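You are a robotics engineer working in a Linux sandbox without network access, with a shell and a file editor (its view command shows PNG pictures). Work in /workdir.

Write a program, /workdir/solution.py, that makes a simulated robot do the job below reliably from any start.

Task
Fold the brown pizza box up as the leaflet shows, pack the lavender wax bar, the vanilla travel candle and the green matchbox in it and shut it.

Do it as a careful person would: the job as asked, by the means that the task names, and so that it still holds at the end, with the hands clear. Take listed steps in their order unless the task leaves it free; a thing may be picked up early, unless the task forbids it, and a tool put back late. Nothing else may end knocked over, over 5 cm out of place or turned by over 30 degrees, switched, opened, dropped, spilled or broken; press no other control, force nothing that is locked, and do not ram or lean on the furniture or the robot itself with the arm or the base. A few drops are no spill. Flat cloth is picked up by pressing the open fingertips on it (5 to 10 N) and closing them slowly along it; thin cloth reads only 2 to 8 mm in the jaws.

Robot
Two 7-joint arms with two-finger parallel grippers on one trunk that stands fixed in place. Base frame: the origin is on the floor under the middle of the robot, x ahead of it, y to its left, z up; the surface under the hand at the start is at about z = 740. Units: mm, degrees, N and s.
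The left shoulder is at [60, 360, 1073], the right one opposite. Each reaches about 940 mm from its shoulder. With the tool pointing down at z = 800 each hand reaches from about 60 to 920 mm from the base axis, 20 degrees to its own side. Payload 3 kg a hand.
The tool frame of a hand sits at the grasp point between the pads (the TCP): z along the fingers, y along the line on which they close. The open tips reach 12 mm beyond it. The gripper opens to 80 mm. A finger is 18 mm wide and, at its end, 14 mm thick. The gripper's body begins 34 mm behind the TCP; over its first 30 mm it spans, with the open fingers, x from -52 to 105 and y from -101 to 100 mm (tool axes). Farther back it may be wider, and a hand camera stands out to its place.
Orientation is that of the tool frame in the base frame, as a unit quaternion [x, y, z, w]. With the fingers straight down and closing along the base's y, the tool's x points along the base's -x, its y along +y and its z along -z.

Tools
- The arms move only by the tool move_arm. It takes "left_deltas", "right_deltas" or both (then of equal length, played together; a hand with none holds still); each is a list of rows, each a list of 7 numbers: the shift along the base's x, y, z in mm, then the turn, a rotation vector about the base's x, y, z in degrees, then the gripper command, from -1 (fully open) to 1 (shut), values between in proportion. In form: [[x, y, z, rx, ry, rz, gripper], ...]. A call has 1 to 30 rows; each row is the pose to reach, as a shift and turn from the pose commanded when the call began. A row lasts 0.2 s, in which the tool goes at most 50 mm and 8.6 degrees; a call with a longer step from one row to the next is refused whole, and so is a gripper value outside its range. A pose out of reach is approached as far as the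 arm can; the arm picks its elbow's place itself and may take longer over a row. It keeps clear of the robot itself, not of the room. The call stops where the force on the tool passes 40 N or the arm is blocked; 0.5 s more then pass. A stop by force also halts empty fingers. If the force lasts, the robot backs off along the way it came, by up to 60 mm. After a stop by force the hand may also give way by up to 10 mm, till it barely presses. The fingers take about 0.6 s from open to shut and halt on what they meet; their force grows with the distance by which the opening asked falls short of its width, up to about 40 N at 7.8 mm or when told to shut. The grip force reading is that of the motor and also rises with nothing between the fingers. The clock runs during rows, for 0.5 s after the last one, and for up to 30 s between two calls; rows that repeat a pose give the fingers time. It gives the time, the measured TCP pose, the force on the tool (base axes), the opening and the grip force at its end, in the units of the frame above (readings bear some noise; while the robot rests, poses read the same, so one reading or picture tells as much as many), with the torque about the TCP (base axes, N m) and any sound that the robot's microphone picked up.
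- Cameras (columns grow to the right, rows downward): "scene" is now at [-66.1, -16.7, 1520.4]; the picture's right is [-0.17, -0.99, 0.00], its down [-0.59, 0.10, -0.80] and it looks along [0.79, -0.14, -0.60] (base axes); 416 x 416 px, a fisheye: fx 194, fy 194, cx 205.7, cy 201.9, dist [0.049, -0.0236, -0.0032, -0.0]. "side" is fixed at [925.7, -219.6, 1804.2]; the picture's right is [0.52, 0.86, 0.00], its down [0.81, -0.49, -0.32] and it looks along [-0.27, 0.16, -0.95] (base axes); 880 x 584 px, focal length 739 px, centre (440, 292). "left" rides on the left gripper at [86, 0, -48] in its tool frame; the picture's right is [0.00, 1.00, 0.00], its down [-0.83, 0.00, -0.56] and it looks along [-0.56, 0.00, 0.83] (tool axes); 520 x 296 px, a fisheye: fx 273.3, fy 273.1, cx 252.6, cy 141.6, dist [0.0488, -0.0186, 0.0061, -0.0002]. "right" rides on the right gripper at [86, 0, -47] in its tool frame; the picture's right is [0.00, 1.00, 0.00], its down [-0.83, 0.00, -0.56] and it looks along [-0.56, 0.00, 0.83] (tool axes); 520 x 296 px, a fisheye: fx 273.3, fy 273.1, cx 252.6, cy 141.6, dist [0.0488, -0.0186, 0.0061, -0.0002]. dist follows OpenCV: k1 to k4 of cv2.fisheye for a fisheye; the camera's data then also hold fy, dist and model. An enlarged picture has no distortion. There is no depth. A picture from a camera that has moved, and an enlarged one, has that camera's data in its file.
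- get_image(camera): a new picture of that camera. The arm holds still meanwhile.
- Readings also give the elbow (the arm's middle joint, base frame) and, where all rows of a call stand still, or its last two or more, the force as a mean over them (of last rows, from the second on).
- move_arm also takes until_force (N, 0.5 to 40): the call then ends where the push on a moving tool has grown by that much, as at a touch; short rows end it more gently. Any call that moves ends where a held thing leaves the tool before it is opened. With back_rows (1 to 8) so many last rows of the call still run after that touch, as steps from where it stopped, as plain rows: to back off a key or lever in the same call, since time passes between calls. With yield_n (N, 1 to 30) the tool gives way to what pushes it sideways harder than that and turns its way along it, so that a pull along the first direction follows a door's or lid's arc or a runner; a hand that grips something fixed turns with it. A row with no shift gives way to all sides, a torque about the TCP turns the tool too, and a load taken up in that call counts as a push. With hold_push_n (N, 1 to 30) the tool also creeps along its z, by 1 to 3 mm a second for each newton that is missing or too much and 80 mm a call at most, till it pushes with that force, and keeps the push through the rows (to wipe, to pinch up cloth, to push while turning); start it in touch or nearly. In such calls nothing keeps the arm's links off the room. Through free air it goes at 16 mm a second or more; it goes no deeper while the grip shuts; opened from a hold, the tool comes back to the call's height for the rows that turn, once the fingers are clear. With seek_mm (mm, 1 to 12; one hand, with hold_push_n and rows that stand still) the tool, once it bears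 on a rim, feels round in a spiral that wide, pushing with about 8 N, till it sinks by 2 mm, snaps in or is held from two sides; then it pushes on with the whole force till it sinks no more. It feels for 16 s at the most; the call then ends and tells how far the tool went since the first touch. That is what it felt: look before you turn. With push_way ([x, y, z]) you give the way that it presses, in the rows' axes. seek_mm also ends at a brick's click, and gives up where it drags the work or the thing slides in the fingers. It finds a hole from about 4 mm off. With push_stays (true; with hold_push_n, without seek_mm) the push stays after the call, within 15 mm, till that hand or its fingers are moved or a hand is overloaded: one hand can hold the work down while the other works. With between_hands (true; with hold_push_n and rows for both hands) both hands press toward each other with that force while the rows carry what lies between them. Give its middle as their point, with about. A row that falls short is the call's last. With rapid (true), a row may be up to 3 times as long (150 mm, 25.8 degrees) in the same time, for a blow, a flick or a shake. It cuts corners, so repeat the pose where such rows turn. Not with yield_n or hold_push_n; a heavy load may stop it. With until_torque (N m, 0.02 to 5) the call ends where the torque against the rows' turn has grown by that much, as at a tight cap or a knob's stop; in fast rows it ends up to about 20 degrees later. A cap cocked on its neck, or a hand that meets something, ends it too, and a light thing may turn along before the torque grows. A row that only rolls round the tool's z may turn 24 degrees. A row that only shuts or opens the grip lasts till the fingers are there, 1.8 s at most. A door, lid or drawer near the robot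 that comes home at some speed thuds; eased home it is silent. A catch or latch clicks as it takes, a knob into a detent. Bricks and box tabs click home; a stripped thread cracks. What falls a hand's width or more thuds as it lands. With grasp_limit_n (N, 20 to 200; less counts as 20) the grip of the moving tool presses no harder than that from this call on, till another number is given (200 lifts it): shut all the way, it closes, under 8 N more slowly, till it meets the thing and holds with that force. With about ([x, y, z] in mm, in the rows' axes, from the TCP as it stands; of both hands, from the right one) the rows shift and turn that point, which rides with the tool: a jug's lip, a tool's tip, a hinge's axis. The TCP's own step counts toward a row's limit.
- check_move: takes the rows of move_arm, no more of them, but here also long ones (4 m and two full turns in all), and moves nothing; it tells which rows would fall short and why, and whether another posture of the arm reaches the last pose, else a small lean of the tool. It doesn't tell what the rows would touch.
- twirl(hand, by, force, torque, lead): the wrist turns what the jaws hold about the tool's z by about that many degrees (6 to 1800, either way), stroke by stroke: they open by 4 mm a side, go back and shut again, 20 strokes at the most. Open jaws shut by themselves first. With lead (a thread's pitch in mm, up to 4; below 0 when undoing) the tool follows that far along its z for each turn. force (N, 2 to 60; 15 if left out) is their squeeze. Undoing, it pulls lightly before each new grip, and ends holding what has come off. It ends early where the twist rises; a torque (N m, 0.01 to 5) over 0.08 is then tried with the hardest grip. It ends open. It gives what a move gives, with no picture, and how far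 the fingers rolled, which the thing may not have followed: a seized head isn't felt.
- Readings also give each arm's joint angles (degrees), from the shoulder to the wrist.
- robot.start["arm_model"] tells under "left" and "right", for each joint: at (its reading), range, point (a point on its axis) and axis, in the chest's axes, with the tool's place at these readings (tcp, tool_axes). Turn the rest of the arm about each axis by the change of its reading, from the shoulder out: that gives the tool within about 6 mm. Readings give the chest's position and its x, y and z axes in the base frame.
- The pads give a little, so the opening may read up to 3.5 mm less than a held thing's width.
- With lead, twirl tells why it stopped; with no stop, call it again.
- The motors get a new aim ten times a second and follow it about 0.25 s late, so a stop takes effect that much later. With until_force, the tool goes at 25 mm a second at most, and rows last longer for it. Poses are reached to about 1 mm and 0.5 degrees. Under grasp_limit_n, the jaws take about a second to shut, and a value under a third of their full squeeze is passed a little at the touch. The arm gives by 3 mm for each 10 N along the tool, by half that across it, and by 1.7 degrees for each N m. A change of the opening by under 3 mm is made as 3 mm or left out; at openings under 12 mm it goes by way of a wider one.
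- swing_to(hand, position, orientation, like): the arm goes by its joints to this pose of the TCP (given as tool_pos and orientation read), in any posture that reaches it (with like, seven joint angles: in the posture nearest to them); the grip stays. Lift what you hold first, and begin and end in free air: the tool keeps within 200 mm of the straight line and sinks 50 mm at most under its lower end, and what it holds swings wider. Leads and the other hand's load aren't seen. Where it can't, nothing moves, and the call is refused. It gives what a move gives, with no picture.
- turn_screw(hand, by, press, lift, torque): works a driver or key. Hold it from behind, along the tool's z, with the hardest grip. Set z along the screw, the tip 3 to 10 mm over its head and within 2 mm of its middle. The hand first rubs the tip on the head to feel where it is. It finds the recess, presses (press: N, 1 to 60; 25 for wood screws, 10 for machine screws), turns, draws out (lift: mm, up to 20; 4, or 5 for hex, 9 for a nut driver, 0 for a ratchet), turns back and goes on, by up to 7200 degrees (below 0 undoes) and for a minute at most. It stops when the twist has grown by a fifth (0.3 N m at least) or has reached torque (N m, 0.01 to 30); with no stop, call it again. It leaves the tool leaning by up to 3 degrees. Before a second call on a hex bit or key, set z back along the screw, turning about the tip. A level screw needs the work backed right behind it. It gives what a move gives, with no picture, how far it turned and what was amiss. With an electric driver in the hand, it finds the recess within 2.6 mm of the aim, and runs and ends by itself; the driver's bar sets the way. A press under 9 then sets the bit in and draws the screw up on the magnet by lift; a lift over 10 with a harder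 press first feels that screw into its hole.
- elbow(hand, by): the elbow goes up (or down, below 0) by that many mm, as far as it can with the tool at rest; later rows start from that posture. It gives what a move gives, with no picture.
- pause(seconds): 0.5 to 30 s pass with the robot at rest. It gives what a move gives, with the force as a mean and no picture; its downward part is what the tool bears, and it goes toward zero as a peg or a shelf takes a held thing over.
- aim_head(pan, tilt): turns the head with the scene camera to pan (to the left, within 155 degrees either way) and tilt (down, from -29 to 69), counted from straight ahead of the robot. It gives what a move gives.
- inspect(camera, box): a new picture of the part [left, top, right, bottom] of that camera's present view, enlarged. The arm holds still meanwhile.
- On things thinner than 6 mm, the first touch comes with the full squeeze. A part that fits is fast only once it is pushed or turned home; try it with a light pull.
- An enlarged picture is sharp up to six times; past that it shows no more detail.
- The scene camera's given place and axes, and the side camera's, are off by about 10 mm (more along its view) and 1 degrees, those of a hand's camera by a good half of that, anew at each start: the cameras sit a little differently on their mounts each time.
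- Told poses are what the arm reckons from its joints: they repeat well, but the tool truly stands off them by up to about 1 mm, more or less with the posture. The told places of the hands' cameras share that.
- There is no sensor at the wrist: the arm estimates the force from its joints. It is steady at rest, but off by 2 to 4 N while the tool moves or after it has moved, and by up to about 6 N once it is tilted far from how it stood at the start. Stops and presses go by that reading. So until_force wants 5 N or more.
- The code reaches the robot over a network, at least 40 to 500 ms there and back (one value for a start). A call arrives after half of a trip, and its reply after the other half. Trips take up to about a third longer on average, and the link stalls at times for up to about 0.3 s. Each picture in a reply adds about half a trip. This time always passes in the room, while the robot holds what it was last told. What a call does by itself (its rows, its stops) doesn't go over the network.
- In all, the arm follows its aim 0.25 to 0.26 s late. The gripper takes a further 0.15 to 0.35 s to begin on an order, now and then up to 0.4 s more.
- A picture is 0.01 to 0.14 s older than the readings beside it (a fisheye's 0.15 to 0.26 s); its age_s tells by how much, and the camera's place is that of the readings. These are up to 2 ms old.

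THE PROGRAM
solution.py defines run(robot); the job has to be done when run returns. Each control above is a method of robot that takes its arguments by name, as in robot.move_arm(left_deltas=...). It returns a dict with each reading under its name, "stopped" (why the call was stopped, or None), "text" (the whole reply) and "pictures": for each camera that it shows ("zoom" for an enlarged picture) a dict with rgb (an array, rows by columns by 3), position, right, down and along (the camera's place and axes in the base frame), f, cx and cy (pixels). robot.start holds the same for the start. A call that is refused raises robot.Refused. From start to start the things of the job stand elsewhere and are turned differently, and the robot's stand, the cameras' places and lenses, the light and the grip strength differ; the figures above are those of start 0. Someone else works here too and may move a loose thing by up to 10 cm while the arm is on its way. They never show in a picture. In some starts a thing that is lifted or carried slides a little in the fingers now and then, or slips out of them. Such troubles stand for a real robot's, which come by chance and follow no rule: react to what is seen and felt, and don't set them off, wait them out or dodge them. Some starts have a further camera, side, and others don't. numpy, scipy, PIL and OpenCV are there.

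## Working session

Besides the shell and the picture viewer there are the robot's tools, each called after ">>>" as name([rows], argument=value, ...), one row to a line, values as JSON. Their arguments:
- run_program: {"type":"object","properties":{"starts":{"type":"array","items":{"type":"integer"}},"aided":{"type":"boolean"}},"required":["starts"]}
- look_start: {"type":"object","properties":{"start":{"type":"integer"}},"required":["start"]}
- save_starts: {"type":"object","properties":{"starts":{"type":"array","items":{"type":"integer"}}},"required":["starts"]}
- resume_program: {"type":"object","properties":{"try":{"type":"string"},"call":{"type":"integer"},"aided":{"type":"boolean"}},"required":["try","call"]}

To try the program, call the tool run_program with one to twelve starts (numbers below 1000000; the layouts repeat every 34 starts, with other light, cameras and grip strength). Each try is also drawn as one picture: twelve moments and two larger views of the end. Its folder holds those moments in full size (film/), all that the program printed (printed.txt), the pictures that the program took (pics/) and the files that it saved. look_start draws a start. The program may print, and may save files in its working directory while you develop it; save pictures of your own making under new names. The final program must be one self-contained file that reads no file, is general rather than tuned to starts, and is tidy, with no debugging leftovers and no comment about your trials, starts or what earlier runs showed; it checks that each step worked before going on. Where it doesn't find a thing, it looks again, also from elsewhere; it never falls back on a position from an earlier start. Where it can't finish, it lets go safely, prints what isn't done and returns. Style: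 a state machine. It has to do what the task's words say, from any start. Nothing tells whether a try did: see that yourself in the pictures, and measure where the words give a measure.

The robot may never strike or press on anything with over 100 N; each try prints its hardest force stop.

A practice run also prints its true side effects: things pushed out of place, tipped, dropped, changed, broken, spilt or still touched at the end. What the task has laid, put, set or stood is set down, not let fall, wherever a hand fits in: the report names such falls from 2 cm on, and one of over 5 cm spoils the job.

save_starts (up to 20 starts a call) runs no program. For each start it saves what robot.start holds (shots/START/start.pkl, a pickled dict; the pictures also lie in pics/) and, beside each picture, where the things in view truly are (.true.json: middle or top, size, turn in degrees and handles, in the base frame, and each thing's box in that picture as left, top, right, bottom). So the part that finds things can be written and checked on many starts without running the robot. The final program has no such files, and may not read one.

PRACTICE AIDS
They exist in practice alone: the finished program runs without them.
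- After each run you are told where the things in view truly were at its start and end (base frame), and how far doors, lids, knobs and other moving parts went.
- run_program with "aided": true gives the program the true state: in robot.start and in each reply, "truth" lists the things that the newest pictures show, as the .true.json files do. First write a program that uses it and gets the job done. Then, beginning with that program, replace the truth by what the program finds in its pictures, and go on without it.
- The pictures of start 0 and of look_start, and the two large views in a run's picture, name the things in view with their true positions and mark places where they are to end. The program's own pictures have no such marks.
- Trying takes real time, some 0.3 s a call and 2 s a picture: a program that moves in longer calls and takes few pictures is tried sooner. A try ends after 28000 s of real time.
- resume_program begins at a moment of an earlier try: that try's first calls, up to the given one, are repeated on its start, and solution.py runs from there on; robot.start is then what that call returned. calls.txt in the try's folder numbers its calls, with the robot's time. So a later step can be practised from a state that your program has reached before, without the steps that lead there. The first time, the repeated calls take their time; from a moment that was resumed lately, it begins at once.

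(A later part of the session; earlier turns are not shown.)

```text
truly, at the end (base frame, mm): brown pizza box middle [563.0, 48.0, 741.0], turned -3.0 degrees; lavender wax bar middle [594.0, 59.0, 752.0], turned 87.0 degrees; brown pizza box inside top [563.0, 50.0, 743.0], turned -3.0 degrees; vanilla travel candle middle [527.0, 28.0, 754.0], turned -55.0 degrees; green matchbox middle [532.0, 90.0, 751.0], turned -93.0 degrees; brown pizza box wall top middle [559.0, -35.0, 790.0], turned to 88.1 degrees (shut 90.0, open 0.0); brown pizza box lid flap middle [560.0, -27.0, 772.0], turned to 87.6 degrees (shut 90.0, open 0.0); brown pizza box front wall middle [559.0, -38.0, 766.0], turned to 89.4 degrees (shut 90.0, open 0.0); brown pizza box inner wall middle [559.0, -31.0, 766.0], turned to 91.0 degrees (shut 90.0, open 0.0); brown pizza box right front ear middle [612.0, -37.0, 766.0], turned to 89.6 degrees (shut 90.0, open 0.0); brown pizza box left front ear middle [507.0, -32.0, 766.0], turned to 89.6 degrees (shut 90.0, open 0.0); brown pizza box lid middle [564.0, 56.0, 791.0], turned to 91.8 degrees (shut 90.0, open 0.0); brown pizza box back wall middle [568.0, 136.0, 766.0], turned to 87.3 degrees (shut 90.0, open 0.0); brown pizza box left back ear middle [513.0, 135.0, 766.0], turned to 89.4 degrees (shut 90.0, open 0.0); brown pizza box right lid wing middle [638.0, 49.0, 772.0], turned to 96.4 degrees (shut 90.0, open 0.0); brown pizza box right side middle [645.0, 45.0, 766.0], turned to 89.1 degrees (shut 90.0, open 0.0)
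truly, parts that move: brown pizza box right side turns from 90 (shut) to 0 (open) degrees: 0 at the start, 0 to 138.1 on the way, 89.1 at the end; brown pizza box right back ear turns from 90 (shut) to 0 (open) degrees: 0 at the start, -5.2 to 156.6 on the way, 89.4 at the end; brown pizza box back wall turns from 90 (shut) to 0 (open) degrees: -0 at the start, -0.2 to 90.5 on the way, 87.3 at the end; brown pizza box right front ear turns from 90 (shut) to 0 (open) degrees: -0 at the start, -5 to 148.9 on the way, 89.6 at the end; brown pizza box front wall turns from 90 (shut) to 0 (open) degrees: -0 at the start, -0.5 to 90.5 on the way, 89.4 at the end; brown pizza box right lid wing turns from 90 (shut) to 0 (open) degrees: 0 at the start, 0 to 162.9 on the way, 96.4 at the end; brown pizza box left side turns from 90 (shut) to 0 (open) degrees: -0 at the start, -0.2 to 126 on the way, 89.1 at the end; brown pizza box lid turns from 90 (shut) to 0 (open) degrees: 0 at the start, -0.6 to 91.8 on the way, 91.8 at the end
The box is folded, packed and shut.

start 74: the program ran to its end; ended at 1162 s after 640 calls; force stops 0; side effects: none; picture: runs/078_start74/film.png
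truly, at the start (base frame, mm): brown pizza box middle [585.0, -80.0, 741.0], turned -14.0 degrees; lavender wax bar middle [712.0, -317.0, 749.0], turned -173.0 degrees; brown pizza box inside top [586.0, -78.0, 743.0], turned -14.0 degrees; vanilla travel candle middle [751.0, -228.0, 751.0], turned 76.0 degrees; green matchbox middle [687.0, -433.0, 748.0], turned -178.0 degrees; brown pizza box inner wall middle [547.0, -240.0, 741.0], turned to 0.0 degrees (shut 90.0, open 0.0); brown pizza box left front ear middle [457.0, -164.0, 741.0], turned to -0.0 degrees (shut 90.0, open 0.0); brown pizza box wall top middle [553.0, -214.0, 741.0], turned to -0.0 degrees (shut 90.0, open 0.0); brown pizza box lid middle [636.0, 131.0, 741.0], turned to 0.0 degrees (shut 90.0, open 0.0); brown pizza box left lid wing middle [544.0, 156.0, 741.0], turned to 0.0 degrees (shut 90.0, open 0.0); brown pizza box back wall middle [611.0, 28.0, 741.0], turned to -0.0 degrees (shut 90.0, open 0.0); brown pizza box front wall middle [560.0, -187.0, 741.0], turned to -0.0 degrees (shut 90.0, open 0.0); brown pizza box left back ear middle [509.0, 52.0, 741.0], turned to 0.0 degrees (shut 90.0, open 0.0); brown pizza box right lid wing middle [730.0, 111.0, 741.0], turned to 0.0 degrees (shut 90.0, open 0.0); brown pizza box lid flap middle [660.0, 229.0, 741.0], turned to 0.0 degrees (shut 90.0, open 0.0); brown pizza box right back ear middle [714.0, 3.0, 741.0], turned to 0.0 degrees (shut 90.0, open 0.0)
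truly, at the end (base frame, mm): brown pizza box middle [564.0, 49.0, 741.0], turned -3.0 degrees; lavender wax bar middle [595.0, 60.0, 752.0], turned -93.0 degrees; brown pizza box inside top [564.0, 51.0, 743.0], turned -3.0 degrees; vanilla travel candle middle [528.0, 30.0, 754.0], turned -16.0 degrees; green matchbox middle [533.0, 91.0, 751.0], turned -93.0 degrees; brown pizza box wall top middle [559.0, -34.0, 790.0], turned to 88.8 degrees (shut 90.0, open 0.0); brown pizza box front wall middle [559.0, -38.0, 766.0], turned to 89.4 degrees (shut 90.0, open 0.0); brown pizza box lid flap middle [559.0, -26.0, 770.0], turned to 87.0 degrees (shut 90.0, open 0.0); brown pizza box inner wall middle [559.0, -30.0, 766.0], turned to 90.3 degrees (shut 90.0, open 0.0); brown pizza box right front ear middle [611.0, -37.0, 766.0], turned to 89.6 degrees (shut 90.0, open 0.0); brown pizza box left front ear middle [506.0, -31.0, 766.0], turned to 89.6 degrees (shut 90.0, open 0.0); brown pizza box back wall middle [569.0, 137.0, 766.0], turned to 87.4 degrees (shut 90.0, open 0.0); brown pizza box lid middle [564.0, 56.0, 789.0], turned to 92.6 degrees (shut 90.0, open 0.0); brown pizza box left back ear middle [514.0, 136.0, 766.0], turned to 89.4 degrees (shut 90.0, open 0.0); brown pizza box right back ear middle [624.0, 129.0, 766.0], turned to 89.4 degrees (shut 90.0, open 0.0); brown pizza box right lid wing middle [639.0, 49.0, 771.0], turned to 96.5 degrees (shut 90.0, open 0.0)
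truly, parts that move: brown pizza box inner wall turns from 90 (shut) to 0 (open) degrees: 0 at the start, 0 to 101.6 on the way, 90.3 at the end; brown pizza box left front ear turns from 90 (shut) to 0 (open) degrees: -0 at the start, -0 to 149.5 on the way, 89.6 at the end; brown pizza box wall top turns from 90 (shut) to 0 (open) degrees: -0 at the start, -0.2 to 98.2 on the way, 88.8 at the end; brown pizza box lid turns from 90 (shut) to 0 (open) degrees: 0 at the start, -0.6 to 92.6 on the way, 92.6 at the end; brown pizza box left lid wing turns from 90 (shut) to 0 (open) degrees: 0 at the start, 0 to 160 on the way, 94.7 at the end; brown pizza box back wall turns from 90 (shut) to 0 (open) degrees: -0 at the start, -0.4 to 89.2 on the way, 87.4 at the end; brown pizza box front wall turns from 90 (shut) to 0 (open) degrees: -0 at the start, -0.1 to 90.6 on the way, 89.4 at the end; brown pizza box left back ear turns from 90 (shut) to 0 (open) degrees: 0 at the start, 0 to 154.8 on the way, 89.4 at the end
packing the goods: stopped in row 5 (right hand): the held thing left the tool
The box is folded, packed and shut.

start 48: the program ran to its end; ended at 1056 s after 624 calls; force stops 0; side effects: none; picture: runs/078_start48/film.png
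truly, at the start (base frame, mm): brown pizza box middle [626.0, 77.0, 741.0], turned -4.0 degrees; lavender wax bar middle [763.0, -246.0, 749.0], turned 107.0 degrees; brown pizza box inside top [626.0, 79.0, 743.0], turned -4.0 degrees; vanilla travel candle middle [553.0, -214.0, 751.0], turned -6.0 degrees; green matchbox middle [684.0, -372.0, 748.0], turned 16.0 degrees; brown pizza box left side middle [520.0, 85.0, 741.0], turned to 0.0 degrees (shut 90.0, open 0.0); brown pizza box left front ear middle [512.0, -27.0, 741.0], turned to -0.0 degrees (shut 90.0, open 0.0); brown pizza box left back ear middle [528.0, 195.0, 741.0], turned to 0.0 degrees (shut 90.0, open 0.0); brown pizza box front wall middle [618.0, -33.0, 741.0], turned to -0.0 degrees (shut 90.0, open 0.0); brown pizza box wall top middle [616.0, -61.0, 741.0], turned to -0.0 degrees (shut 90.0, open 0.0); brown pizza box back wall middle [634.0, 188.0, 741.0], turned to -0.0 degrees (shut 90.0, open 0.0); brown pizza box inner wall middle [614.0, -87.0, 741.0], turned to 0.0 degrees (shut 90.0, open 0.0); brown pizza box left lid wing middle [546.0, 303.0, 741.0], turned to 0.0 degrees (shut 90.0, open 0.0); brown pizza box right side middle [731.0, 70.0, 741.0], turned to 0.0 degrees (shut 90.0, open 0.0); brown pizza box right front ear middle [723.0, -43.0, 741.0], turned to -0.0 degrees (shut 90.0, open 0.0); brown pizza box lid middle [641.0, 293.0, 741.0], turned to 0.0 degrees (shut 90.0, open 0.0)
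truly, at the end (base frame, mm): brown pizza box middle [564.0, 50.0, 741.0], turned -2.0 degrees; lavender wax bar middle [594.0, 60.0, 752.0], turned 88.0 degrees; brown pizza box inside top [564.0, 51.0, 743.0], turned -2.0 degrees; vanilla travel candle middle [528.0, 30.0, 754.0], turned -99.0 degrees; green matchbox middle [532.0, 91.0, 751.0], turned 88.0 degrees; brown pizza box wall top middle [560.0, -34.0, 790.0], turned to 88.0 degrees (shut 90.0, open 0.0); brown pizza box front wall middle [560.0, -37.0, 766.0], turned to 89.4 degrees (shut 90.0, open 0.0); brown pizza box lid flap middle [561.0, -25.0, 770.0], turned to 87.1 degrees (shut 90.0, open 0.0); brown pizza box inner wall middle [560.0, -30.0, 766.0], turned to 91.1 degrees (shut 90.0, open 0.0); brown pizza box right front ear middle [613.0, -36.0, 766.0], turned to 89.6 degrees (shut 90.0, open 0.0); brown pizza box left front ear middle [508.0, -31.0, 766.0], turned to 89.6 degrees (shut 90.0, open 0.0); brown pizza box back wall middle [568.0, 137.0, 766.0], turned to 87.4 degrees (shut 90.0, open 0.0); brown pizza box lid middle [564.0, 57.0, 790.0], turned to 92.5 degrees (shut 90.0, open 0.0); brown pizza box left back ear middle [513.0, 135.0, 766.0], turned to 89.4 degrees (shut 90.0, open 0.0); brown pizza box right back ear middle [622.0, 131.0, 766.0], turned to 89.4 degrees (shut 90.0, open 0.0); brown pizza box right lid wing middle [639.0, 50.0, 771.0], turned to 96.5 degrees (shut 90.0, open 0.0)
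truly, parts that move: brown pizza box left side turns from 90 (shut) to 0 (open) degrees: 0 at the start, -0.3 to 130 on the way, 89.1 at the end; brown pizza box left front ear turns from 90 (shut) to 0 (open) degrees: -0 at the start, -0 to 150.9 on the way, 89.6 at the end; brown pizza box left back ear turns from 90 (shut) to 0 (open) degrees: 0 at the start, 0 to 154.3 on the way, 89.4 at the end; brown pizza box front wall turns from 90 (shut) to 0 (open) degrees: -0 at the start, -0.1 to 90.5 on the way, 89.4 at the end; brown pizza box wall top turns from 90 (shut) to 0 (open) degrees: -0 at the start, -0.2 to 98.2 on the way, 88 at the end; brown pizza box back wall turns from 90 (shut) to 0 (open) degrees: -0 at the start, -0.3 to 90.4 on the way, 87.4 at the end; brown pizza box inner wall turns from 90 (shut) to 0 (open) degrees: 0 at the start, 0 to 108.9 on the way, 91.1 at the end; brown pizza box left lid wing turns from 90 (shut) to 0 (open) degrees: 0 at the start, 0 to 159.9 on the way, 94.6 at the end
The box is folded, packed and shut.

start 53: the program ran to its end; ended at 994 s after 627 calls; force stops 3, the hardest at 40 N; side effects: none; picture: runs/078_start53/film.png
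truly, at the start (base frame, mm): brown pizza box middle [641.0, 71.0, 741.0], turned 2.0 degrees; lavender wax bar middle [651.0, -299.0, 749.0], turned 6.0 degrees; brown pizza box inside top [641.0, 73.0, 743.0], turned 2.0 degrees; vanilla travel candle middle [660.0, -177.0, 751.0], turned 107.0 degrees; green matchbox middle [517.0, -181.0, 748.0], turned 11.0 degrees; brown pizza box left back ear middle [531.0, 177.0, 741.0], turned to 0.0 degrees (shut 90.0, open 0.0); brown pizza box left side middle [535.0, 67.0, 741.0], turned to 0.0 degrees (shut 90.0, open 0.0); brown pizza box back wall middle [637.0, 182.0, 741.0], turned to -0.0 degrees (shut 90.0, open 0.0); brown pizza box left lid wing middle [537.0, 287.0, 741.0], turned to 0.0 degrees (shut 90.0, open 0.0); brown pizza box lid middle [632.0, 287.0, 741.0], turned to 0.0 degrees (shut 90.0, open 0.0); brown pizza box left front ear middle [540.0, -45.0, 741.0], turned to -0.0 degrees (shut 90.0, open 0.0); brown pizza box inner wall middle [648.0, -94.0, 741.0], turned to 0.0 degrees (shut 90.0, open 0.0); brown pizza box right back ear middle [742.0, 186.0, 741.0], turned to 0.0 degrees (shut 90.0, open 0.0); brown pizza box front wall middle [645.0, -39.0, 741.0], turned to -0.0 degrees (shut 90.0, open 0.0); brown pizza box wall top middle [646.0, -67.0, 741.0], turned to -0.0 degrees (shut 90.0, open 0.0); brown pizza box right side middle [747.0, 76.0, 741.0], turned to 0.0 degrees (shut 90.0, open 0.0)
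truly, at the end (base frame, mm): brown pizza box middle [565.0, 51.0, 741.0], turned -3.0 degrees; lavender wax bar middle [597.0, 62.0, 752.0], turned 87.0 degrees; brown pizza box inside top [566.0, 53.0, 743.0], turned -3.0 degrees; vanilla travel candle middle [532.0, 31.0, 754.0], turned 15.0 degrees; green matchbox middle [534.0, 91.0, 751.0], turned 87.0 degrees; brown pizza box wall top middle [561.0, -32.0, 790.0], turned to 80.3 degrees (shut 90.0, open 0.0); brown pizza box front wall middle [561.0, -36.0, 766.0], turned to 89.5 degrees (shut 90.0, open 0.0); brown pizza box lid flap middle [562.0, -24.0, 770.0], turned to 87.3 degrees (shut 90.0, open 0.0); brown pizza box inner wall middle [561.0, -29.0, 767.0], turned to 98.7 degrees (shut 90.0, open 0.0); brown pizza box right front ear middle [614.0, -35.0, 766.0], turned to 89.6 degrees (shut 90.0, open 0.0); brown pizza box left front ear middle [509.0, -29.0, 766.0], turned to 89.6 degrees (shut 90.0, open 0.0); brown pizza box back wall middle [570.0, 139.0, 766.0], turned to 87.5 degrees (shut 90.0, open 0.0); brown pizza box lid middle [566.0, 58.0, 790.0], turned to 92.4 degrees (shut 90.0, open 0.0); brown pizza box left back ear middle [515.0, 137.0, 766.0], turned to 89.4 degrees (shut 90.0, open 0.0); brown pizza box right back ear middle [625.0, 131.0, 766.0], turned to 89.8 degrees (shut 90.0, open 0.0); brown pizza box right lid wing middle [641.0, 51.0, 771.0], turned to 95.9 degrees (shut 90.0, open 0.0)
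truly, parts that move: brown pizza box left back ear turns from 90 (shut) to 0 (open) degrees: 0 at the start, 0 to 154.4 on the way, 89.4 at the end; brown pizza box left side turns from 90 (shut) to 0 (open) degrees: 0 at the start, -0.1 to 127.8 on the way, 89.2 at the end; brown pizza box back wall turns from 90 (shut) to 0 (open) degrees: -0 at the start, -0.4 to 89.5 on the way, 87.5 at the end; brown pizza box left lid wing turns from 90 (shut) to 0 (open) degrees: 0 at the start, 0 to 159.4 on the way, 94.2 at the end; brown pizza box lid turns from 90 (shut) to 0 (open) degrees: 0 at the start, -0.5 to 92.4 on the way, 92.4 at the end; brown pizza box left front ear turns from 90 (shut) to 0 (open) degrees: -0 at the start, -0 to 147.9 on the way, 89.6 at the end; brown pizza box inner wall turns from 90 (shut) to 0 (open) degrees: 0 at the start, 0 to 109.8 on the way, 98.7 at the end; brown pizza box right back ear turns from 90 (shut) to 0 (open) degrees: 0 at the start, -4 to 154.1 on the way, 89.8 at the end
locking the inner wall: stopped in row 4 (right hand): the force on the tool passed its limit at 40 N
folding the lid's flap up: stopped in row 2 (left hand): the force on the tool passed its limit at 40 N
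clearing the hands: stopped in row 1 (left hand): the force on the tool passed its limit at 40 N
The box is folded, packed and shut.

start 54: the program ran to its end; ended at 1071 s after 619 calls; force stops 1, the hardest at 40 N; side effects: none; picture: runs/078_start54/film.png
truly, at the start (base frame, mm): brown pizza box middle [708.0, 7.0, 741.0], turned 2.0 degrees; lavender wax bar middle [609.0, -279.0, 749.0], turned -93.0 degrees; brown pizza box inside top [708.0, 8.0, 743.0], turned 2.0 degrees; vanilla travel candle middle [714.0, -284.0, 751.0], turned -124.0 degrees; green matchbox middle [794.0, -296.0, 748.0], turned -79.0 degrees; brown pizza box left back ear middle [599.0, 113.0, 741.0], turned to 0.0 degrees (shut 90.0, open 0.0); brown pizza box back wall middle [704.0, 117.0, 741.0], turned to -0.0 degrees (shut 90.0, open 0.0); brown pizza box left lid wing middle [605.0, 222.0, 741.0], turned to 0.0 degrees (shut 90.0, open 0.0); brown pizza box lid middle [701.0, 223.0, 741.0], turned to 0.0 degrees (shut 90.0, open 0.0); brown pizza box left side middle [603.0, 3.0, 741.0], turned to 0.0 degrees (shut 90.0, open 0.0); brown pizza box right back ear middle [810.0, 121.0, 741.0], turned to 0.0 degrees (shut 90.0, open 0.0); brown pizza box right lid wing middle [796.0, 229.0, 741.0], turned to 0.0 degrees (shut 90.0, open 0.0); brown pizza box lid flap middle [697.0, 324.0, 741.0], turned to 0.0 degrees (shut 90.0, open 0.0); brown pizza box right side middle [814.0, 10.0, 741.0], turned to 0.0 degrees (shut 90.0, open 0.0); brown pizza box left front ear middle [607.0, -110.0, 741.0], turned to -0.0 degrees (shut 90.0, open 0.0); brown pizza box front wall middle [712.0, -104.0, 741.0], turned to -0.0 degrees (shut 90.0, open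 0.0)
truly, at the end (base frame, mm): brown pizza box middle [616.0, 47.0, 741.0], turned -3.0 degrees; lavender wax bar middle [646.0, 56.0, 752.0], turned -93.0 degrees; brown pizza box inside top [616.0, 48.0, 743.0], turned -3.0 degrees; vanilla travel candle middle [580.0, 26.0, 754.0], turned 143.0 degrees; green matchbox middle [584.0, 88.0, 751.0], turned -93.0 degrees; brown pizza box wall top middle [611.0, -37.0, 790.0], turned to 88.1 degrees (shut 90.0, open 0.0); brown pizza box lid flap middle [611.0, -28.0, 771.0], turned to 87.4 degrees (shut 90.0, open 0.0); brown pizza box front wall middle [611.0, -40.0, 766.0], turned to 89.4 degrees (shut 90.0, open 0.0); brown pizza box inner wall middle [611.0, -33.0, 766.0], turned to 91.0 degrees (shut 90.0, open 0.0); brown pizza box right front ear middle [663.0, -40.0, 766.0], turned to 89.6 degrees (shut 90.0, open 0.0); brown pizza box left front ear middle [558.0, -34.0, 766.0], turned to 89.6 degrees (shut 90.0, open 0.0); brown pizza box lid middle [616.0, 54.0, 790.0], turned to 92.2 degrees (shut 90.0, open 0.0); brown pizza box back wall middle [621.0, 134.0, 766.0], turned to 87.4 degrees (shut 90.0, open 0.0); brown pizza box left back ear middle [566.0, 133.0, 766.0], turned to 89.4 degrees (shut 90.0, open 0.0); brown pizza box right back ear middle [675.0, 127.0, 766.0], turned to 89.4 degrees (shut 90.0, open 0.0); brown pizza box right lid wing middle [691.0, 46.0, 772.0], turned to 96.1 degrees (shut 90.0, open 0.0)
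truly, parts that move: brown pizza box left back ear turns from 90 (shut) to 0 (open) degrees: 0 at the start, 0 to 155.4 on the way, 89.4 at the end; brown pizza box back wall turns from 90 (shut) to 0 (open) degrees: -0 at the start, -0.3 to 90.5 on the way, 87.4 at the end; brown pizza box left lid wing turns from 90 (shut) to 0 (open) degrees: 0 at the start, 0 to 162.1 on the way, 95.9 at the end; brown pizza box lid turns from 90 (shut) to 0 (open) degrees: 0 at the start, -0.4 to 92.2 on the way, 92.2 at the end; brown pizza box left side turns from 90 (shut) to 0 (open) degrees: 0 at the start, -0.1 to 129.7 on the way, 89.1 at the end; brown pizza box right back ear turns from 90 (shut) to 0 (open) degrees: 0 at the start, -5.1 to 157.2 on the way, 89.4 at the end; brown pizza box right lid wing turns from 90 (shut) to 0 (open) degrees: 0 at the start, 0 to 162.5 on the way, 96.1 at the end; brown pizza box lid flap turns from 90 (shut) to 0 (open) degrees: 0 at the start, -0.1 to 109.9 on the way, 87.4 at the end
raising the sides: stopped in row 3 (right hand): the force on the tool passed its limit at 40 N
The box is folded, packed and shut.

start 59: the program ran to its end; ended at 1029 s after 640 calls; force stops 1, the hardest at 40 N; side effects: none; picture: runs/078_start59/film.png
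truly, at the start (base frame, mm): brown pizza box middle [654.0, 154.0, 741.0], turned 23.0 degrees; lavender wax bar middle [731.0, -216.0, 749.0], turned -122.0 degrees; brown pizza box inside top [653.0, 156.0, 743.0], turned 23.0 degrees; vanilla travel candle middle [613.0, -290.0, 751.0], turned 22.0 degrees; green matchbox middle [834.0, -236.0, 748.0], turned -102.0 degrees; brown pizza box left side middle [556.0, 113.0, 741.0], turned to 0.0 degrees (shut 90.0, open 0.0); brown pizza box back wall middle [610.0, 256.0, 741.0], turned to -0.0 degrees (shut 90.0, open 0.0); brown pizza box left back ear middle [513.0, 214.0, 741.0], turned to 0.0 degrees (shut 90.0, open 0.0); brown pizza box front wall middle [697.0, 52.0, 741.0], turned to -0.0 degrees (shut 90.0, open 0.0); brown pizza box right side middle [751.0, 196.0, 741.0], turned to -0.0 degrees (shut 90.0, open 0.0); brown pizza box left front ear middle [601.0, 9.0, 741.0], turned to -0.0 degrees (shut 90.0, open 0.0); brown pizza box wall top middle [708.0, 27.0, 741.0], turned to -0.0 degrees (shut 90.0, open 0.0); brown pizza box right back ear middle [707.0, 297.0, 741.0], turned to 0.0 degrees (shut 90.0, open 0.0); brown pizza box inner wall middle [718.0, 2.0, 741.0], turned to 0.0 degrees (shut 90.0, open 0.0); brown pizza box right front ear middle [795.0, 92.0, 741.0], turned to -0.0 degrees (shut 90.0, open 0.0); brown pizza box lid middle [569.0, 353.0, 741.0], turned to -0.0 degrees (shut 90.0, open 0.0)
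truly, at the end (base frame, mm): brown pizza box middle [615.0, 48.0, 741.0], turned -3.0 degrees; lavender wax bar middle [647.0, 57.0, 752.0], turned -93.0 degrees; brown pizza box inside top [615.0, 49.0, 743.0], turned -3.0 degrees; vanilla travel candle middle [580.0, 26.0, 754.0], turned -71.0 degrees; green matchbox middle [584.0, 89.0, 751.0], turned -93.0 degrees; brown pizza box wall top middle [611.0, -36.0, 790.0], turned to 87.8 degrees (shut 90.0, open 0.0); brown pizza box lid flap middle [611.0, -27.0, 771.0], turned to 87.2 degrees (shut 90.0, open 0.0); brown pizza box front wall middle [610.0, -39.0, 766.0], turned to 89.4 degrees (shut 90.0, open 0.0); brown pizza box inner wall middle [611.0, -32.0, 766.0], turned to 91.3 degrees (shut 90.0, open 0.0); brown pizza box right front ear middle [663.0, -38.0, 766.0], turned to 89.6 degrees (shut 90.0, open 0.0); brown pizza box left front ear middle [558.0, -33.0, 766.0], turned to 89.6 degrees (shut 90.0, open 0.0); brown pizza box back wall middle [620.0, 135.0, 766.0], turned to 87.4 degrees (shut 90.0, open 0.0); brown pizza box lid middle [616.0, 55.0, 790.0], turned to 92.3 degrees (shut 90.0, open 0.0); brown pizza box left back ear middle [565.0, 134.0, 766.0], turned to 89.4 degrees (shut 90.0, open 0.0); brown pizza box right lid wing middle [690.0, 47.0, 771.0], turned to 95.7 degrees (shut 90.0, open 0.0); brown pizza box right side middle [697.0, 43.0, 766.0], turned to 89.2 degrees (shut 90.0, open 0.0)
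truly, parts that move: brown pizza box left side turns from 90 (shut) to 0 (open) degrees: 0 at the start, -0.2 to 126.2 on the way, 89.1 at the end; brown pizza box back wall turns from 90 (shut) to 0 (open) degrees: -0 at the start, -0.4 to 90.5 on the way, 87.4 at the end; brown pizza box left back ear turns from 90 (shut) to 0 (open) degrees: 0 at the start, 0 to 158.1 on the way, 89.4 at the end; brown pizza box front wall turns from 90 (shut) to 0 (open) degrees: -0 at the start, -0.1 to 90.1 on the way, 89.4 at the end; brown pizza box right side turns from 90 (shut) to 0 (open) degrees: -0 at the start, -0 to 138.1 on the way, 89.2 at the end; brown pizza box left front ear turns from 90 (shut) to 0 (open) degrees: -0 at the start, -0 to 146.2 on the way, 89.6 at the end; brown pizza box wall top turns from 90 (shut) to 0 (open) degrees: -0 at the start, -0.1 to 98 on the way, 87.8 at the end; brown pizza box right back ear turns from 90 (shut) to 0 (open) degrees: 0 at the start, -5.3 to 154.4 on the way, 89.4 at the end
packing the goods: stopped in row 3 (right hand): the force on the tool passed its limit at 40 N
The box is folded, packed and shut.

start 61: the program ran to its end; ended at 1124 s after 631 calls; force stops 1, the hardest at 40 N; side effects: none; picture: runs/078_start61/film.png
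truly, at the start (base frame, mm): brown pizza box middle [584.0, 0.0, 741.0], turned -15.0 degrees; lavender wax bar middle [688.0, -280.0, 749.0], turned 90.0 degrees; brown pizza box inside top [584.0, 2.0, 743.0], turned -15.0 degrees; vanilla travel candle middle [546.0, -303.0, 751.0], turned -6.0 degrees; green matchbox middle [763.0, -345.0, 748.0], turned -74.0 degrees; brown pizza box left side middle [482.0, 28.0, 741.0], turned to 0.0 degrees (shut 90.0, open 0.0); brown pizza box left back ear middle [511.0, 134.0, 741.0], turned to 0.0 degrees (shut 90.0, open 0.0); brown pizza box left front ear middle [453.0, -81.0, 741.0], turned to -0.0 degrees (shut 90.0, open 0.0); brown pizza box back wall middle [613.0, 107.0, 741.0], turned to -0.0 degrees (shut 90.0, open 0.0); brown pizza box front wall middle [555.0, -107.0, 741.0], turned to -0.0 degrees (shut 90.0, open 0.0); brown pizza box left lid wing middle [549.0, 237.0, 741.0], turned to 0.0 degrees (shut 90.0, open 0.0); brown pizza box wall top middle [548.0, -133.0, 741.0], turned to -0.0 degrees (shut 90.0, open 0.0); brown pizza box inner wall middle [541.0, -159.0, 741.0], turned to 0.0 degrees (shut 90.0, open 0.0); brown pizza box lid middle [640.0, 209.0, 741.0], turned to 0.0 degrees (shut 90.0, open 0.0); brown pizza box right side middle [686.0, -27.0, 741.0], turned to 0.0 degrees (shut 90.0, open 0.0); brown pizza box right back ear middle [714.0, 79.0, 741.0], turned to 0.0 degrees (shut 90.0, open 0.0)
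truly, at the end (base frame, mm): brown pizza box middle [561.0, 49.0, 741.0], turned -3.0 degrees; lavender wax bar middle [593.0, 58.0, 752.0], turned 88.0 degrees; brown pizza box inside top [561.0, 51.0, 743.0], turned -3.0 degrees; vanilla travel candle middle [526.0, 29.0, 754.0], turned -96.0 degrees; green matchbox middle [529.0, 89.0, 751.0], turned -92.0 degrees; brown pizza box wall top middle [557.0, -35.0, 790.0], turned to 88.4 degrees (shut 90.0, open 0.0); brown pizza box lid flap middle [558.0, -26.0, 772.0], turned to 87.5 degrees (shut 90.0, open 0.0); brown pizza box front wall middle [557.0, -38.0, 766.0], turned to 89.4 degrees (shut 90.0, open 0.0); brown pizza box inner wall middle [557.0, -31.0, 766.0], turned to 90.8 degrees (shut 90.0, open 0.0); brown pizza box right front ear middle [610.0, -37.0, 766.0], turned to 89.6 degrees (shut 90.0, open 0.0); brown pizza box left front ear middle [505.0, -32.0, 766.0], turned to 89.6 degrees (shut 90.0, open 0.0); brown pizza box lid middle [561.0, 56.0, 790.0], turned to 92.0 degrees (shut 90.0, open 0.0); brown pizza box back wall middle [565.0, 136.0, 766.0], turned to 87.3 degrees (shut 90.0, open 0.0); brown pizza box left back ear middle [510.0, 135.0, 766.0], turned to 89.4 degrees (shut 90.0, open 0.0); brown pizza box right back ear middle [620.0, 130.0, 766.0], turned to 89.4 degrees (shut 90.0, open 0.0); brown pizza box right lid wing middle [636.0, 49.0, 772.0], turned to 95.2 degrees (shut 90.0, open 0.0)
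truly, parts that move: brown pizza box left side turns from 90 (shut) to 0 (open) degrees: 0 at the start, -0.4 to 127.6 on the way, 89.1 at the end; brown pizza box left back ear turns from 90 (shut) to 0 (open) degrees: 0 at the start, 0 to 156.2 on the way, 89.4 at the end; brown pizza box left front ear turns from 90 (shut) to 0 (open) degrees: -0 at the start, -0 to 148.3 on the way, 89.6 at the end; brown pizza box back wall turns from 90 (shut) to 0 (open) degrees: -0 at the start, -0.2 to 89 on the way, 87.3 at the end; brown pizza box front wall turns from 90 (shut) to 0 (open) degrees: -0 at the start, -0.1 to 90.5 on the way, 89.4 at the end; brown pizza box left lid wing turns from 90 (shut) to 0 (open) degrees: 0 at the start, 0 to 159.3 on the way, 94.3 at the end; brown pizza box wall top turns from 90 (shut) to 0 (open) degrees: -0 at the start, -0.1 to 98 on the way, 88.4 at the end; brown pizza box inner wall turns from 90 (shut) to 0 (open) degrees: 0 at the start, 0 to 107.9 on the way, 90.8 at the end
packing the goods: the vanilla travel candle is not in the fingers
packing the goods: stopped in row 3 (right hand): the force on the tool passed its limit at 40 N
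The box is folded, packed and shut.

start 65: the program ran to its end; ended at 1093 s after 628 calls; force stops 0; side effects: none; picture: runs/078_start65/film.png
truly, at the start (base frame, mm): brown pizza box middle [623.0, 28.0, 741.0], turned 7.0 degrees; lavender wax bar middle [692.0, -410.0, 749.0], turned -150.0 degrees; brown pizza box inside top [623.0, 30.0, 743.0], turned 7.0 degrees; vanilla travel candle middle [614.0, -241.0, 751.0], turned -28.0 degrees; green matchbox middle [712.0, -202.0, 748.0], turned -111.0 degrees; brown pizza box back wall middle [610.0, 138.0, 741.0], turned to -0.0 degrees (shut 90.0, open 0.0); brown pizza box lid middle [597.0, 243.0, 741.0], turned to 0.0 degrees (shut 90.0, open 0.0); brown pizza box right back ear middle [714.0, 150.0, 741.0], turned to 0.0 degrees (shut 90.0, open 0.0); brown pizza box right lid wing middle [691.0, 257.0, 741.0], turned to 0.0 degrees (shut 90.0, open 0.0); brown pizza box left lid wing middle [501.0, 234.0, 741.0], turned to 0.0 degrees (shut 90.0, open 0.0); brown pizza box left back ear middle [505.0, 125.0, 741.0], turned to 0.0 degrees (shut 90.0, open 0.0); brown pizza box right side middle [728.0, 41.0, 741.0], turned to 0.0 degrees (shut 90.0, open 0.0); brown pizza box lid flap middle [584.0, 343.0, 741.0], turned to 0.0 degrees (shut 90.0, open 0.0); brown pizza box left front ear middle [532.0, -96.0, 741.0], turned to -0.0 degrees (shut 90.0, open 0.0); brown pizza box left side middle [518.0, 15.0, 741.0], turned to 0.0 degrees (shut 90.0, open 0.0); box leaflet middle [914.0, 323.0, 873.0], turned -82.0 degrees
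truly, at the end (base frame, mm): brown pizza box middle [567.0, 48.0, 741.0], turned -3.0 degrees; lavender wax bar middle [599.0, 58.0, 752.0], turned -92.0 degrees; brown pizza box inside top [568.0, 50.0, 743.0], turned -3.0 degrees; vanilla travel candle middle [533.0, 28.0, 754.0], turned -40.0 degrees; green matchbox middle [536.0, 87.0, 751.0], turned -92.0 degrees; brown pizza box wall top middle [563.0, -36.0, 790.0], turned to 88.3 degrees (shut 90.0, open 0.0); brown pizza box lid flap middle [564.0, -27.0, 772.0], turned to 87.6 degrees (shut 90.0, open 0.0); brown pizza box front wall middle [563.0, -39.0, 766.0], turned to 89.4 degrees (shut 90.0, open 0.0); brown pizza box inner wall middle [564.0, -32.0, 766.0], turned to 90.9 degrees (shut 90.0, open 0.0); brown pizza box right front ear middle [616.0, -38.0, 766.0], turned to 89.6 degrees (shut 90.0, open 0.0); brown pizza box left front ear middle [511.0, -33.0, 766.0], turned to 89.6 degrees (shut 90.0, open 0.0); brown pizza box lid middle [568.0, 55.0, 791.0], turned to 91.9 degrees (shut 90.0, open 0.0); brown pizza box back wall middle [572.0, 135.0, 766.0], turned to 87.3 degrees (shut 90.0, open 0.0); brown pizza box left back ear middle [517.0, 134.0, 766.0], turned to 89.4 degrees (shut 90.0, open 0.0); brown pizza box right back ear middle [626.0, 129.0, 766.0], turned to 89.4 degrees (shut 90.0, open 0.0); brown pizza box right lid wing middle [643.0, 48.0, 772.0], turned to 96.4 degrees (shut 90.0, open 0.0)
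truly, parts that move: brown pizza box back wall turns from 90 (shut) to 0 (open) degrees: -0 at the start, -0.3 to 90.4 on the way, 87.3 at the end; brown pizza box lid turns from 90 (shut) to 0 (open) degrees: 0 at the start, -0.5 to 91.9 on the way, 91.9 at the end; brown pizza box right back ear turns from 90 (shut) to 0 (open) degrees: 0 at the start, -3.4 to 155.6 on the way, 89.4 at the end; brown pizza box right lid wing turns from 90 (shut) to 0 (open) degrees: 0 at the start, 0 to 162.9 on the way, 96.4 at the end; brown pizza box left lid wing turns from 90 (shut) to 0 (open) degrees: 0 at the start, 0 to 159.5 on the way, 94.4 at the end; brown pizza box left back ear turns from 90 (shut) to 0 (open) degrees: 0 at the start, 0 to 153.6 on the way, 89.4 at the end; brown pizza box right side turns from 90 (shut) to 0 (open) degrees: 0 at the start, 0 to 136.9 on the way, 89.1 at the end; brown pizza box lid flap turns from 90 (shut) to 0 (open) degrees: 0 at the start, -0.1 to 108.7 on the way, 87.6 at the end
packing the goods: the vanilla travel candle is not in the fingers
The box is folded, packed and shut.

start 66: the program ran to its end; ended at 1005 s after 624 calls; force stops 0; side effects: none; picture: runs/078_start66/film.png
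truly, at the start (base frame, mm): brown pizza box middle [689.0, 3.0, 741.0], turned 4.0 degrees; lavender wax bar middle [835.0, -262.0, 749.0], turned -142.0 degrees; brown pizza box inside top [689.0, 5.0, 743.0], turned 4.0 degrees; vanilla travel candle middle [657.0, -279.0, 751.0], turned -53.0 degrees; green matchbox middle [752.0, -422.0, 748.0], turned 100.0 degrees; brown pizza box left lid wing middle [578.0, 215.0, 741.0], turned to 0.0 degrees (shut 90.0, open 0.0); brown pizza box left back ear middle [576.0, 106.0, 741.0], turned to 0.0 degrees (shut 90.0, open 0.0); brown pizza box lid middle [674.0, 219.0, 741.0], turned to 0.0 degrees (shut 90.0, open 0.0); brown pizza box back wall middle [681.0, 114.0, 741.0], turned to -0.0 degrees (shut 90.0, open 0.0); brown pizza box lid flap middle [666.0, 320.0, 741.0], turned to 0.0 degrees (shut 90.0, open 0.0); brown pizza box left side middle [584.0, -4.0, 741.0], turned to 0.0 degrees (shut 90.0, open 0.0); brown pizza box right lid wing middle [769.0, 229.0, 741.0], turned to 0.0 degrees (shut 90.0, open 0.0); brown pizza box right back ear middle [786.0, 121.0, 741.0], turned to 0.0 degrees (shut 90.0, open 0.0); brown pizza box left front ear middle [592.0, -116.0, 741.0], turned to -0.0 degrees (shut 90.0, open 0.0); brown pizza box right side middle [795.0, 11.0, 741.0], turned to 0.0 degrees (shut 90.0, open 0.0); brown pizza box inner wall middle [701.0, -161.0, 741.0], turned to 0.0 degrees (shut 90.0, open 0.0)
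truly, at the end (base frame, mm): brown pizza box middle [659.0, 46.0, 741.0], turned -4.0 degrees; lavender wax bar middle [690.0, 58.0, 752.0], turned -94.0 degrees; brown pizza box inside top [659.0, 48.0, 743.0], turned -4.0 degrees; vanilla travel candle middle [622.0, 28.0, 754.0], turned -147.0 degrees; green matchbox middle [628.0, 87.0, 751.0], turned 86.0 degrees; brown pizza box wall top middle [653.0, -37.0, 790.0], turned to 87.5 degrees (shut 90.0, open 0.0); brown pizza box front wall middle [653.0, -40.0, 766.0], turned to 89.4 degrees (shut 90.0, open 0.0); brown pizza box lid flap middle [654.0, -29.0, 770.0], turned to 87.0 degrees (shut 90.0, open 0.0); brown pizza box inner wall middle [654.0, -33.0, 766.0], turned to 91.6 degrees (shut 90.0, open 0.0); brown pizza box right front ear middle [706.0, -41.0, 766.0], turned to 89.6 degrees (shut 90.0, open 0.0); brown pizza box left front ear middle [601.0, -33.0, 766.0], turned to 89.6 degrees (shut 90.0, open 0.0); brown pizza box back wall middle [665.0, 134.0, 766.0], turned to 87.4 degrees (shut 90.0, open 0.0); brown pizza box lid middle [659.0, 53.0, 789.0], turned to 92.6 degrees (shut 90.0, open 0.0); brown pizza box left back ear middle [610.0, 133.0, 766.0], turned to 89.4 degrees (shut 90.0, open 0.0); brown pizza box right back ear middle [719.0, 126.0, 766.0], turned to 89.4 degrees (shut 90.0, open 0.0); brown pizza box right lid wing middle [734.0, 45.0, 771.0], turned to 96.8 degrees (shut 90.0, open 0.0)
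truly, parts that move: brown pizza box left lid wing turns from 90 (shut) to 0 (open) degrees: 0 at the start, 0 to 160 on the way, 94.6 at the end; brown pizza box left back ear turns from 90 (shut) to 0 (open) degrees: 0 at the start, 0 to 155.6 on the way, 89.4 at the end; brown pizza box lid turns from 90 (shut) to 0 (open) degrees: 0 at the start, -0.4 to 92.6 on the way, 92.6 at the end; brown pizza box back wall turns from 90 (shut) to 0 (open) degrees: -0 at the start, -0.4 to 90.5 on the way, 87.4 at the end; brown pizza box lid flap turns from 90 (shut) to 0 (open) degrees: 0 at the start, 0 to 112.5 on the way, 87 at the end; brown pizza box left side turns from 90 (shut) to 0 (open) degrees: 0 at the start, -0.1 to 126 on the way, 89.1 at the end; brown pizza box right lid wing turns from 90 (shut) to 0 (open) degrees: 0 at the start, 0 to 163.7 on the way, 96.8 at the end; brown pizza box right back ear turns from 90 (shut) to 0 (open) degrees: 0 at the start, -6.1 to 156.3 on the way, 89.4 at the end
The box is folded, packed and shut.

start 67: the program ran to its end; ended at 1184 s after 629 calls; force stops 0; side effects: none; picture: runs/078_start67/film.png
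truly, at the start (base frame, mm): brown pizza box middle [591.0, 6.0, 741.0], turned -9.0 degrees; lavender wax bar middle [632.0, -286.0, 749.0], turned 12.0 degrees; brown pizza box inside top [591.0, 8.0, 743.0], turned -9.0 degrees; vanilla travel candle middle [752.0, -263.0, 751.0], turned -147.0 degrees; green matchbox middle [709.0, -409.0, 748.0], turned 140.0 degrees; brown pizza box back wall middle [609.0, 116.0, 741.0], turned to -0.0 degrees (shut 90.0, open 0.0); brown pizza box right back ear middle [713.0, 98.0, 741.0], turned to 0.0 degrees (shut 90.0, open 0.0); brown pizza box lid middle [626.0, 220.0, 741.0], turned to 0.0 degrees (shut 90.0, open 0.0); brown pizza box left back ear middle [505.0, 132.0, 741.0], turned to 0.0 degrees (shut 90.0, open 0.0); brown pizza box right lid wing middle [721.0, 207.0, 741.0], turned to 0.0 degrees (shut 90.0, open 0.0); brown pizza box right side middle [695.0, -11.0, 741.0], turned to 0.0 degrees (shut 90.0, open 0.0); brown pizza box left lid wing middle [532.0, 238.0, 741.0], turned to 0.0 degrees (shut 90.0, open 0.0); brown pizza box left side middle [487.0, 23.0, 741.0], turned to 0.0 degrees (shut 90.0, open 0.0); brown pizza box lid flap middle [643.0, 319.0, 741.0], turned to 0.0 degrees (shut 90.0, open 0.0); brown pizza box front wall middle [573.0, -103.0, 741.0], turned to -0.0 degrees (shut 90.0, open 0.0); brown pizza box inner wall middle [564.0, -157.0, 741.0], turned to 0.0 degrees (shut 90.0, open 0.0)
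truly, at the end (base frame, mm): brown pizza box middle [559.0, 50.0, 741.0], turned -2.0 degrees; lavender wax bar middle [590.0, 64.0, 752.0], turned 88.0 degrees; brown pizza box inside top [559.0, 52.0, 743.0], turned -2.0 degrees; vanilla travel candle middle [524.0, 30.0, 754.0], turned 121.0 degrees; green matchbox middle [527.0, 90.0, 751.0], turned 88.0 degrees; brown pizza box wall top middle [556.0, -33.0, 790.0], turned to 88.0 degrees (shut 90.0, open 0.0); brown pizza box front wall middle [556.0, -36.0, 766.0], turned to 89.4 degrees (shut 90.0, open 0.0); brown pizza box lid flap middle [556.0, -25.0, 771.0], turned to 87.2 degrees (shut 90.0, open 0.0); brown pizza box inner wall middle [556.0, -29.0, 766.0], turned to 91.1 degrees (shut 90.0, open 0.0); brown pizza box right front ear middle [609.0, -35.0, 766.0], turned to 89.6 degrees (shut 90.0, open 0.0); brown pizza box left front ear middle [503.0, -31.0, 766.0], turned to 89.6 degrees (shut 90.0, open 0.0); brown pizza box back wall middle [563.0, 138.0, 766.0], turned to 87.4 degrees (shut 90.0, open 0.0); brown pizza box lid middle [560.0, 57.0, 790.0], turned to 92.4 degrees (shut 90.0, open 0.0); brown pizza box left back ear middle [508.0, 136.0, 766.0], turned to 89.4 degrees (shut 90.0, open 0.0); brown pizza box right back ear middle [617.0, 132.0, 766.0], turned to 89.4 degrees (shut 90.0, open 0.0); brown pizza box right lid wing middle [634.0, 51.0, 771.0], turned to 96.8 degrees (shut 90.0, open 0.0)
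truly, parts that move: brown pizza box back wall turns from 90 (shut) to 0 (open) degrees: -0 at the start, -0.3 to 89.9 on the way, 87.4 at the end; brown pizza box right back ear turns from 90 (shut) to 0 (open) degrees: 0 at the start, -5.9 to 156.5 on the way, 89.4 at the end; brown pizza box lid turns from 90 (shut) to 0 (open) degrees: 0 at the start, -0.7 to 92.4 on the way, 92.4 at the end; brown pizza box left back ear turns from 90 (shut) to 0 (open) degrees: 0 at the start, 0 to 155.5 on the way, 89.4 at the end; brown pizza box right lid wing turns from 90 (shut) to 0 (open) degrees: 0 at the start, 0 to 164 on the way, 96.8 at the end; brown pizza box right side turns from 90 (shut) to 0 (open) degrees: 0 at the start, 0 to 138.5 on the way, 89.2 at the end; brown pizza box left lid wing turns from 90 (shut) to 0 (open) degrees: 0 at the start, -0.2 to 160.9 on the way, 95.3 at the end; brown pizza box left side turns from 90 (shut) to 0 (open) degrees: 0 at the start, 0 to 128.8 on the way, 89.2 at the end
The box is folded, packed and shut.
```

```bash
cd /workdir; for s in 35 53; do echo == $s; grep -E "STOP|heard|LOCK|RAISE_FRONT" -A0 runs/078_start$s/trace.txt | cut -c1-190; done; for s in 54 59 61 65 74; do echo == $s; grep -E "STOP" runs/078_start$s/trace.txt | cut -c1-190; done
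```

```text
== 35
250 RAISE_FRONT seen 626.9 134.7 -2.0 | 77 83 88 90 87 87 10 2 1 0 0 -2 0 -0 0.7s (np.float64(0.9516870272283925), [])
--
  STOP 282 [('insist', 1179), ('<lambda>', 1528), ('_', 1571)] stopped in row 1 (right hand): the held thing left the tool; the commanded pose is now the measured one
302 LOCK_FRONT seen 626.8 133.0 -2.0 | 80 84 87 90 91 90 50 55 57 0 0 -2 1 -1 1.5s (np.float64(0.9434011607421552), [])
--
  STOP 309 [('insist', 1179), ('<lambda>', 1528), ('_', 1571)] stopped in row 3 (right hand): the force on the tool passed its limit at 44 N (the readings are from after the stop); the comma
317 LOCK_FRONT seen 628.6 134.0 -1.5 | 77 84 87 90 89 89 45 56 56 -0 0 -2 0 -0 1.8s (np.float64(0.9427348193129079), [])
--
  STOP 324 [('insist', 1179), ('<lambda>', 1528), ('_', 1571)] stopped in row 2 (right hand): the force on the tool passed its limit at 42 N (the readings are from after the stop); the comma
332 LOCK_FRONT seen 630.8 139.6 -1.1 | 78 84 85 90 90 89 49 55 55 0 0 -2 1 -1 1.6s (np.float64(0.9404971188621029), [])
--
  STOP 339 [('insist', 1179), ('<lambda>', 1528), ('_', 1571)] stopped in row 4 (right hand): the force on the tool passed its limit at 41 N (the readings are from after the stop); the comma
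347 LOCK_FRONT seen 632.1 143.1 -0.8 | 77 84 85 90 89 89 51 52 53 -0 1 -2 0 -0 1.7s (np.float64(0.944625863559364), [])
== 53
255 RAISE_FRONT seen 540.7 133.8 0.6 | 77 83 89 89 87 87 10 0 1 -0 -0 -2 1 -1 0.7s (np.float64(0.9377397656570772), [])
--
  STOP 272 [('insist', 1179), ('<lambda>', 1528), ('_', 1571)] stopped in row 4 (right hand): the force on the tool passed its limit at 40 N (the readings are from after the stop); the comma
  heard 272 click, click
280 LOCK_FRONT seen 541.8 134.8 1.1 | 90 91 89 89 88 90 91 74 70 0 0 -3 1 -1 1.7s (np.float64(0.9584134401990828), [])
--
  STOP 435 [('raise_panel', 1056), ('pry', 408), ('stroke', 377)] stopped in row 2 (left hand): the force on the tool passed its limit at 40 N (the readings are from after the stop); the com
  STOP 436 [('look', 925), ('clear_hands', 957)] stopped in row 1 (left hand): the force on the tool passed its limit at 40 N (the readings are from after the stop); the commanded pose is no
== 54
  STOP 61 [('shift', 281), ('<lambda>', 1528), ('_', 1571)] stopped in row 3 (right hand): the force on the tool passed its limit at 40 N (the readings are from after the stop); the commande
  STOP 564 [('set_down', 1391), ('<lambda>', 1528), ('_', 1571)] stopped in row 6 (right hand): the force on the tool changed by as much as was asked; the commanded pose now lies on the row'
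  STOP 581 [('set_down', 1391), ('<lambda>', 1528), ('_', 1571)] stopped in row 6 (right hand): the force on the tool changed by as much as was asked; the commanded pose now lies on the row'
== 59
  STOP 279 [('insist', 1179), ('<lambda>', 1528), ('_', 1571)] stopped in row 4 (right hand): the held thing left the tool; the commanded pose is now the measured one
  STOP 587 [('carry', 1374), ('<lambda>', 1528), ('_', 1571)] stopped in row 3 (right hand): the force on the tool passed its limit at 40 N (the readings are from after the stop); the comman
== 61
  STOP 578 [('carry', 1374), ('<lambda>', 1528), ('_', 1571)] stopped in row 3 (right hand): the force on the tool passed its limit at 40 N (the readings are from after the stop); the comman
== 65
  STOP 261 [('insist', 1179), ('<lambda>', 1528), ('_', 1571)] stopped in row 4 (right hand): the held thing left the tool; the commanded pose is now the measured one
  STOP 573 [('set_down', 1391), ('<lambda>', 1528), ('_', 1571)] stopped in row 6 (right hand): the force on the tool changed by as much as was asked; the commanded pose now lies on the row'
== 74
  STOP 552 [('carry', 1378), ('<lambda>', 1528), ('_', 1571)] stopped in row 5 (right hand): the held thing left the tool; the commanded pose is now the measured one
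```

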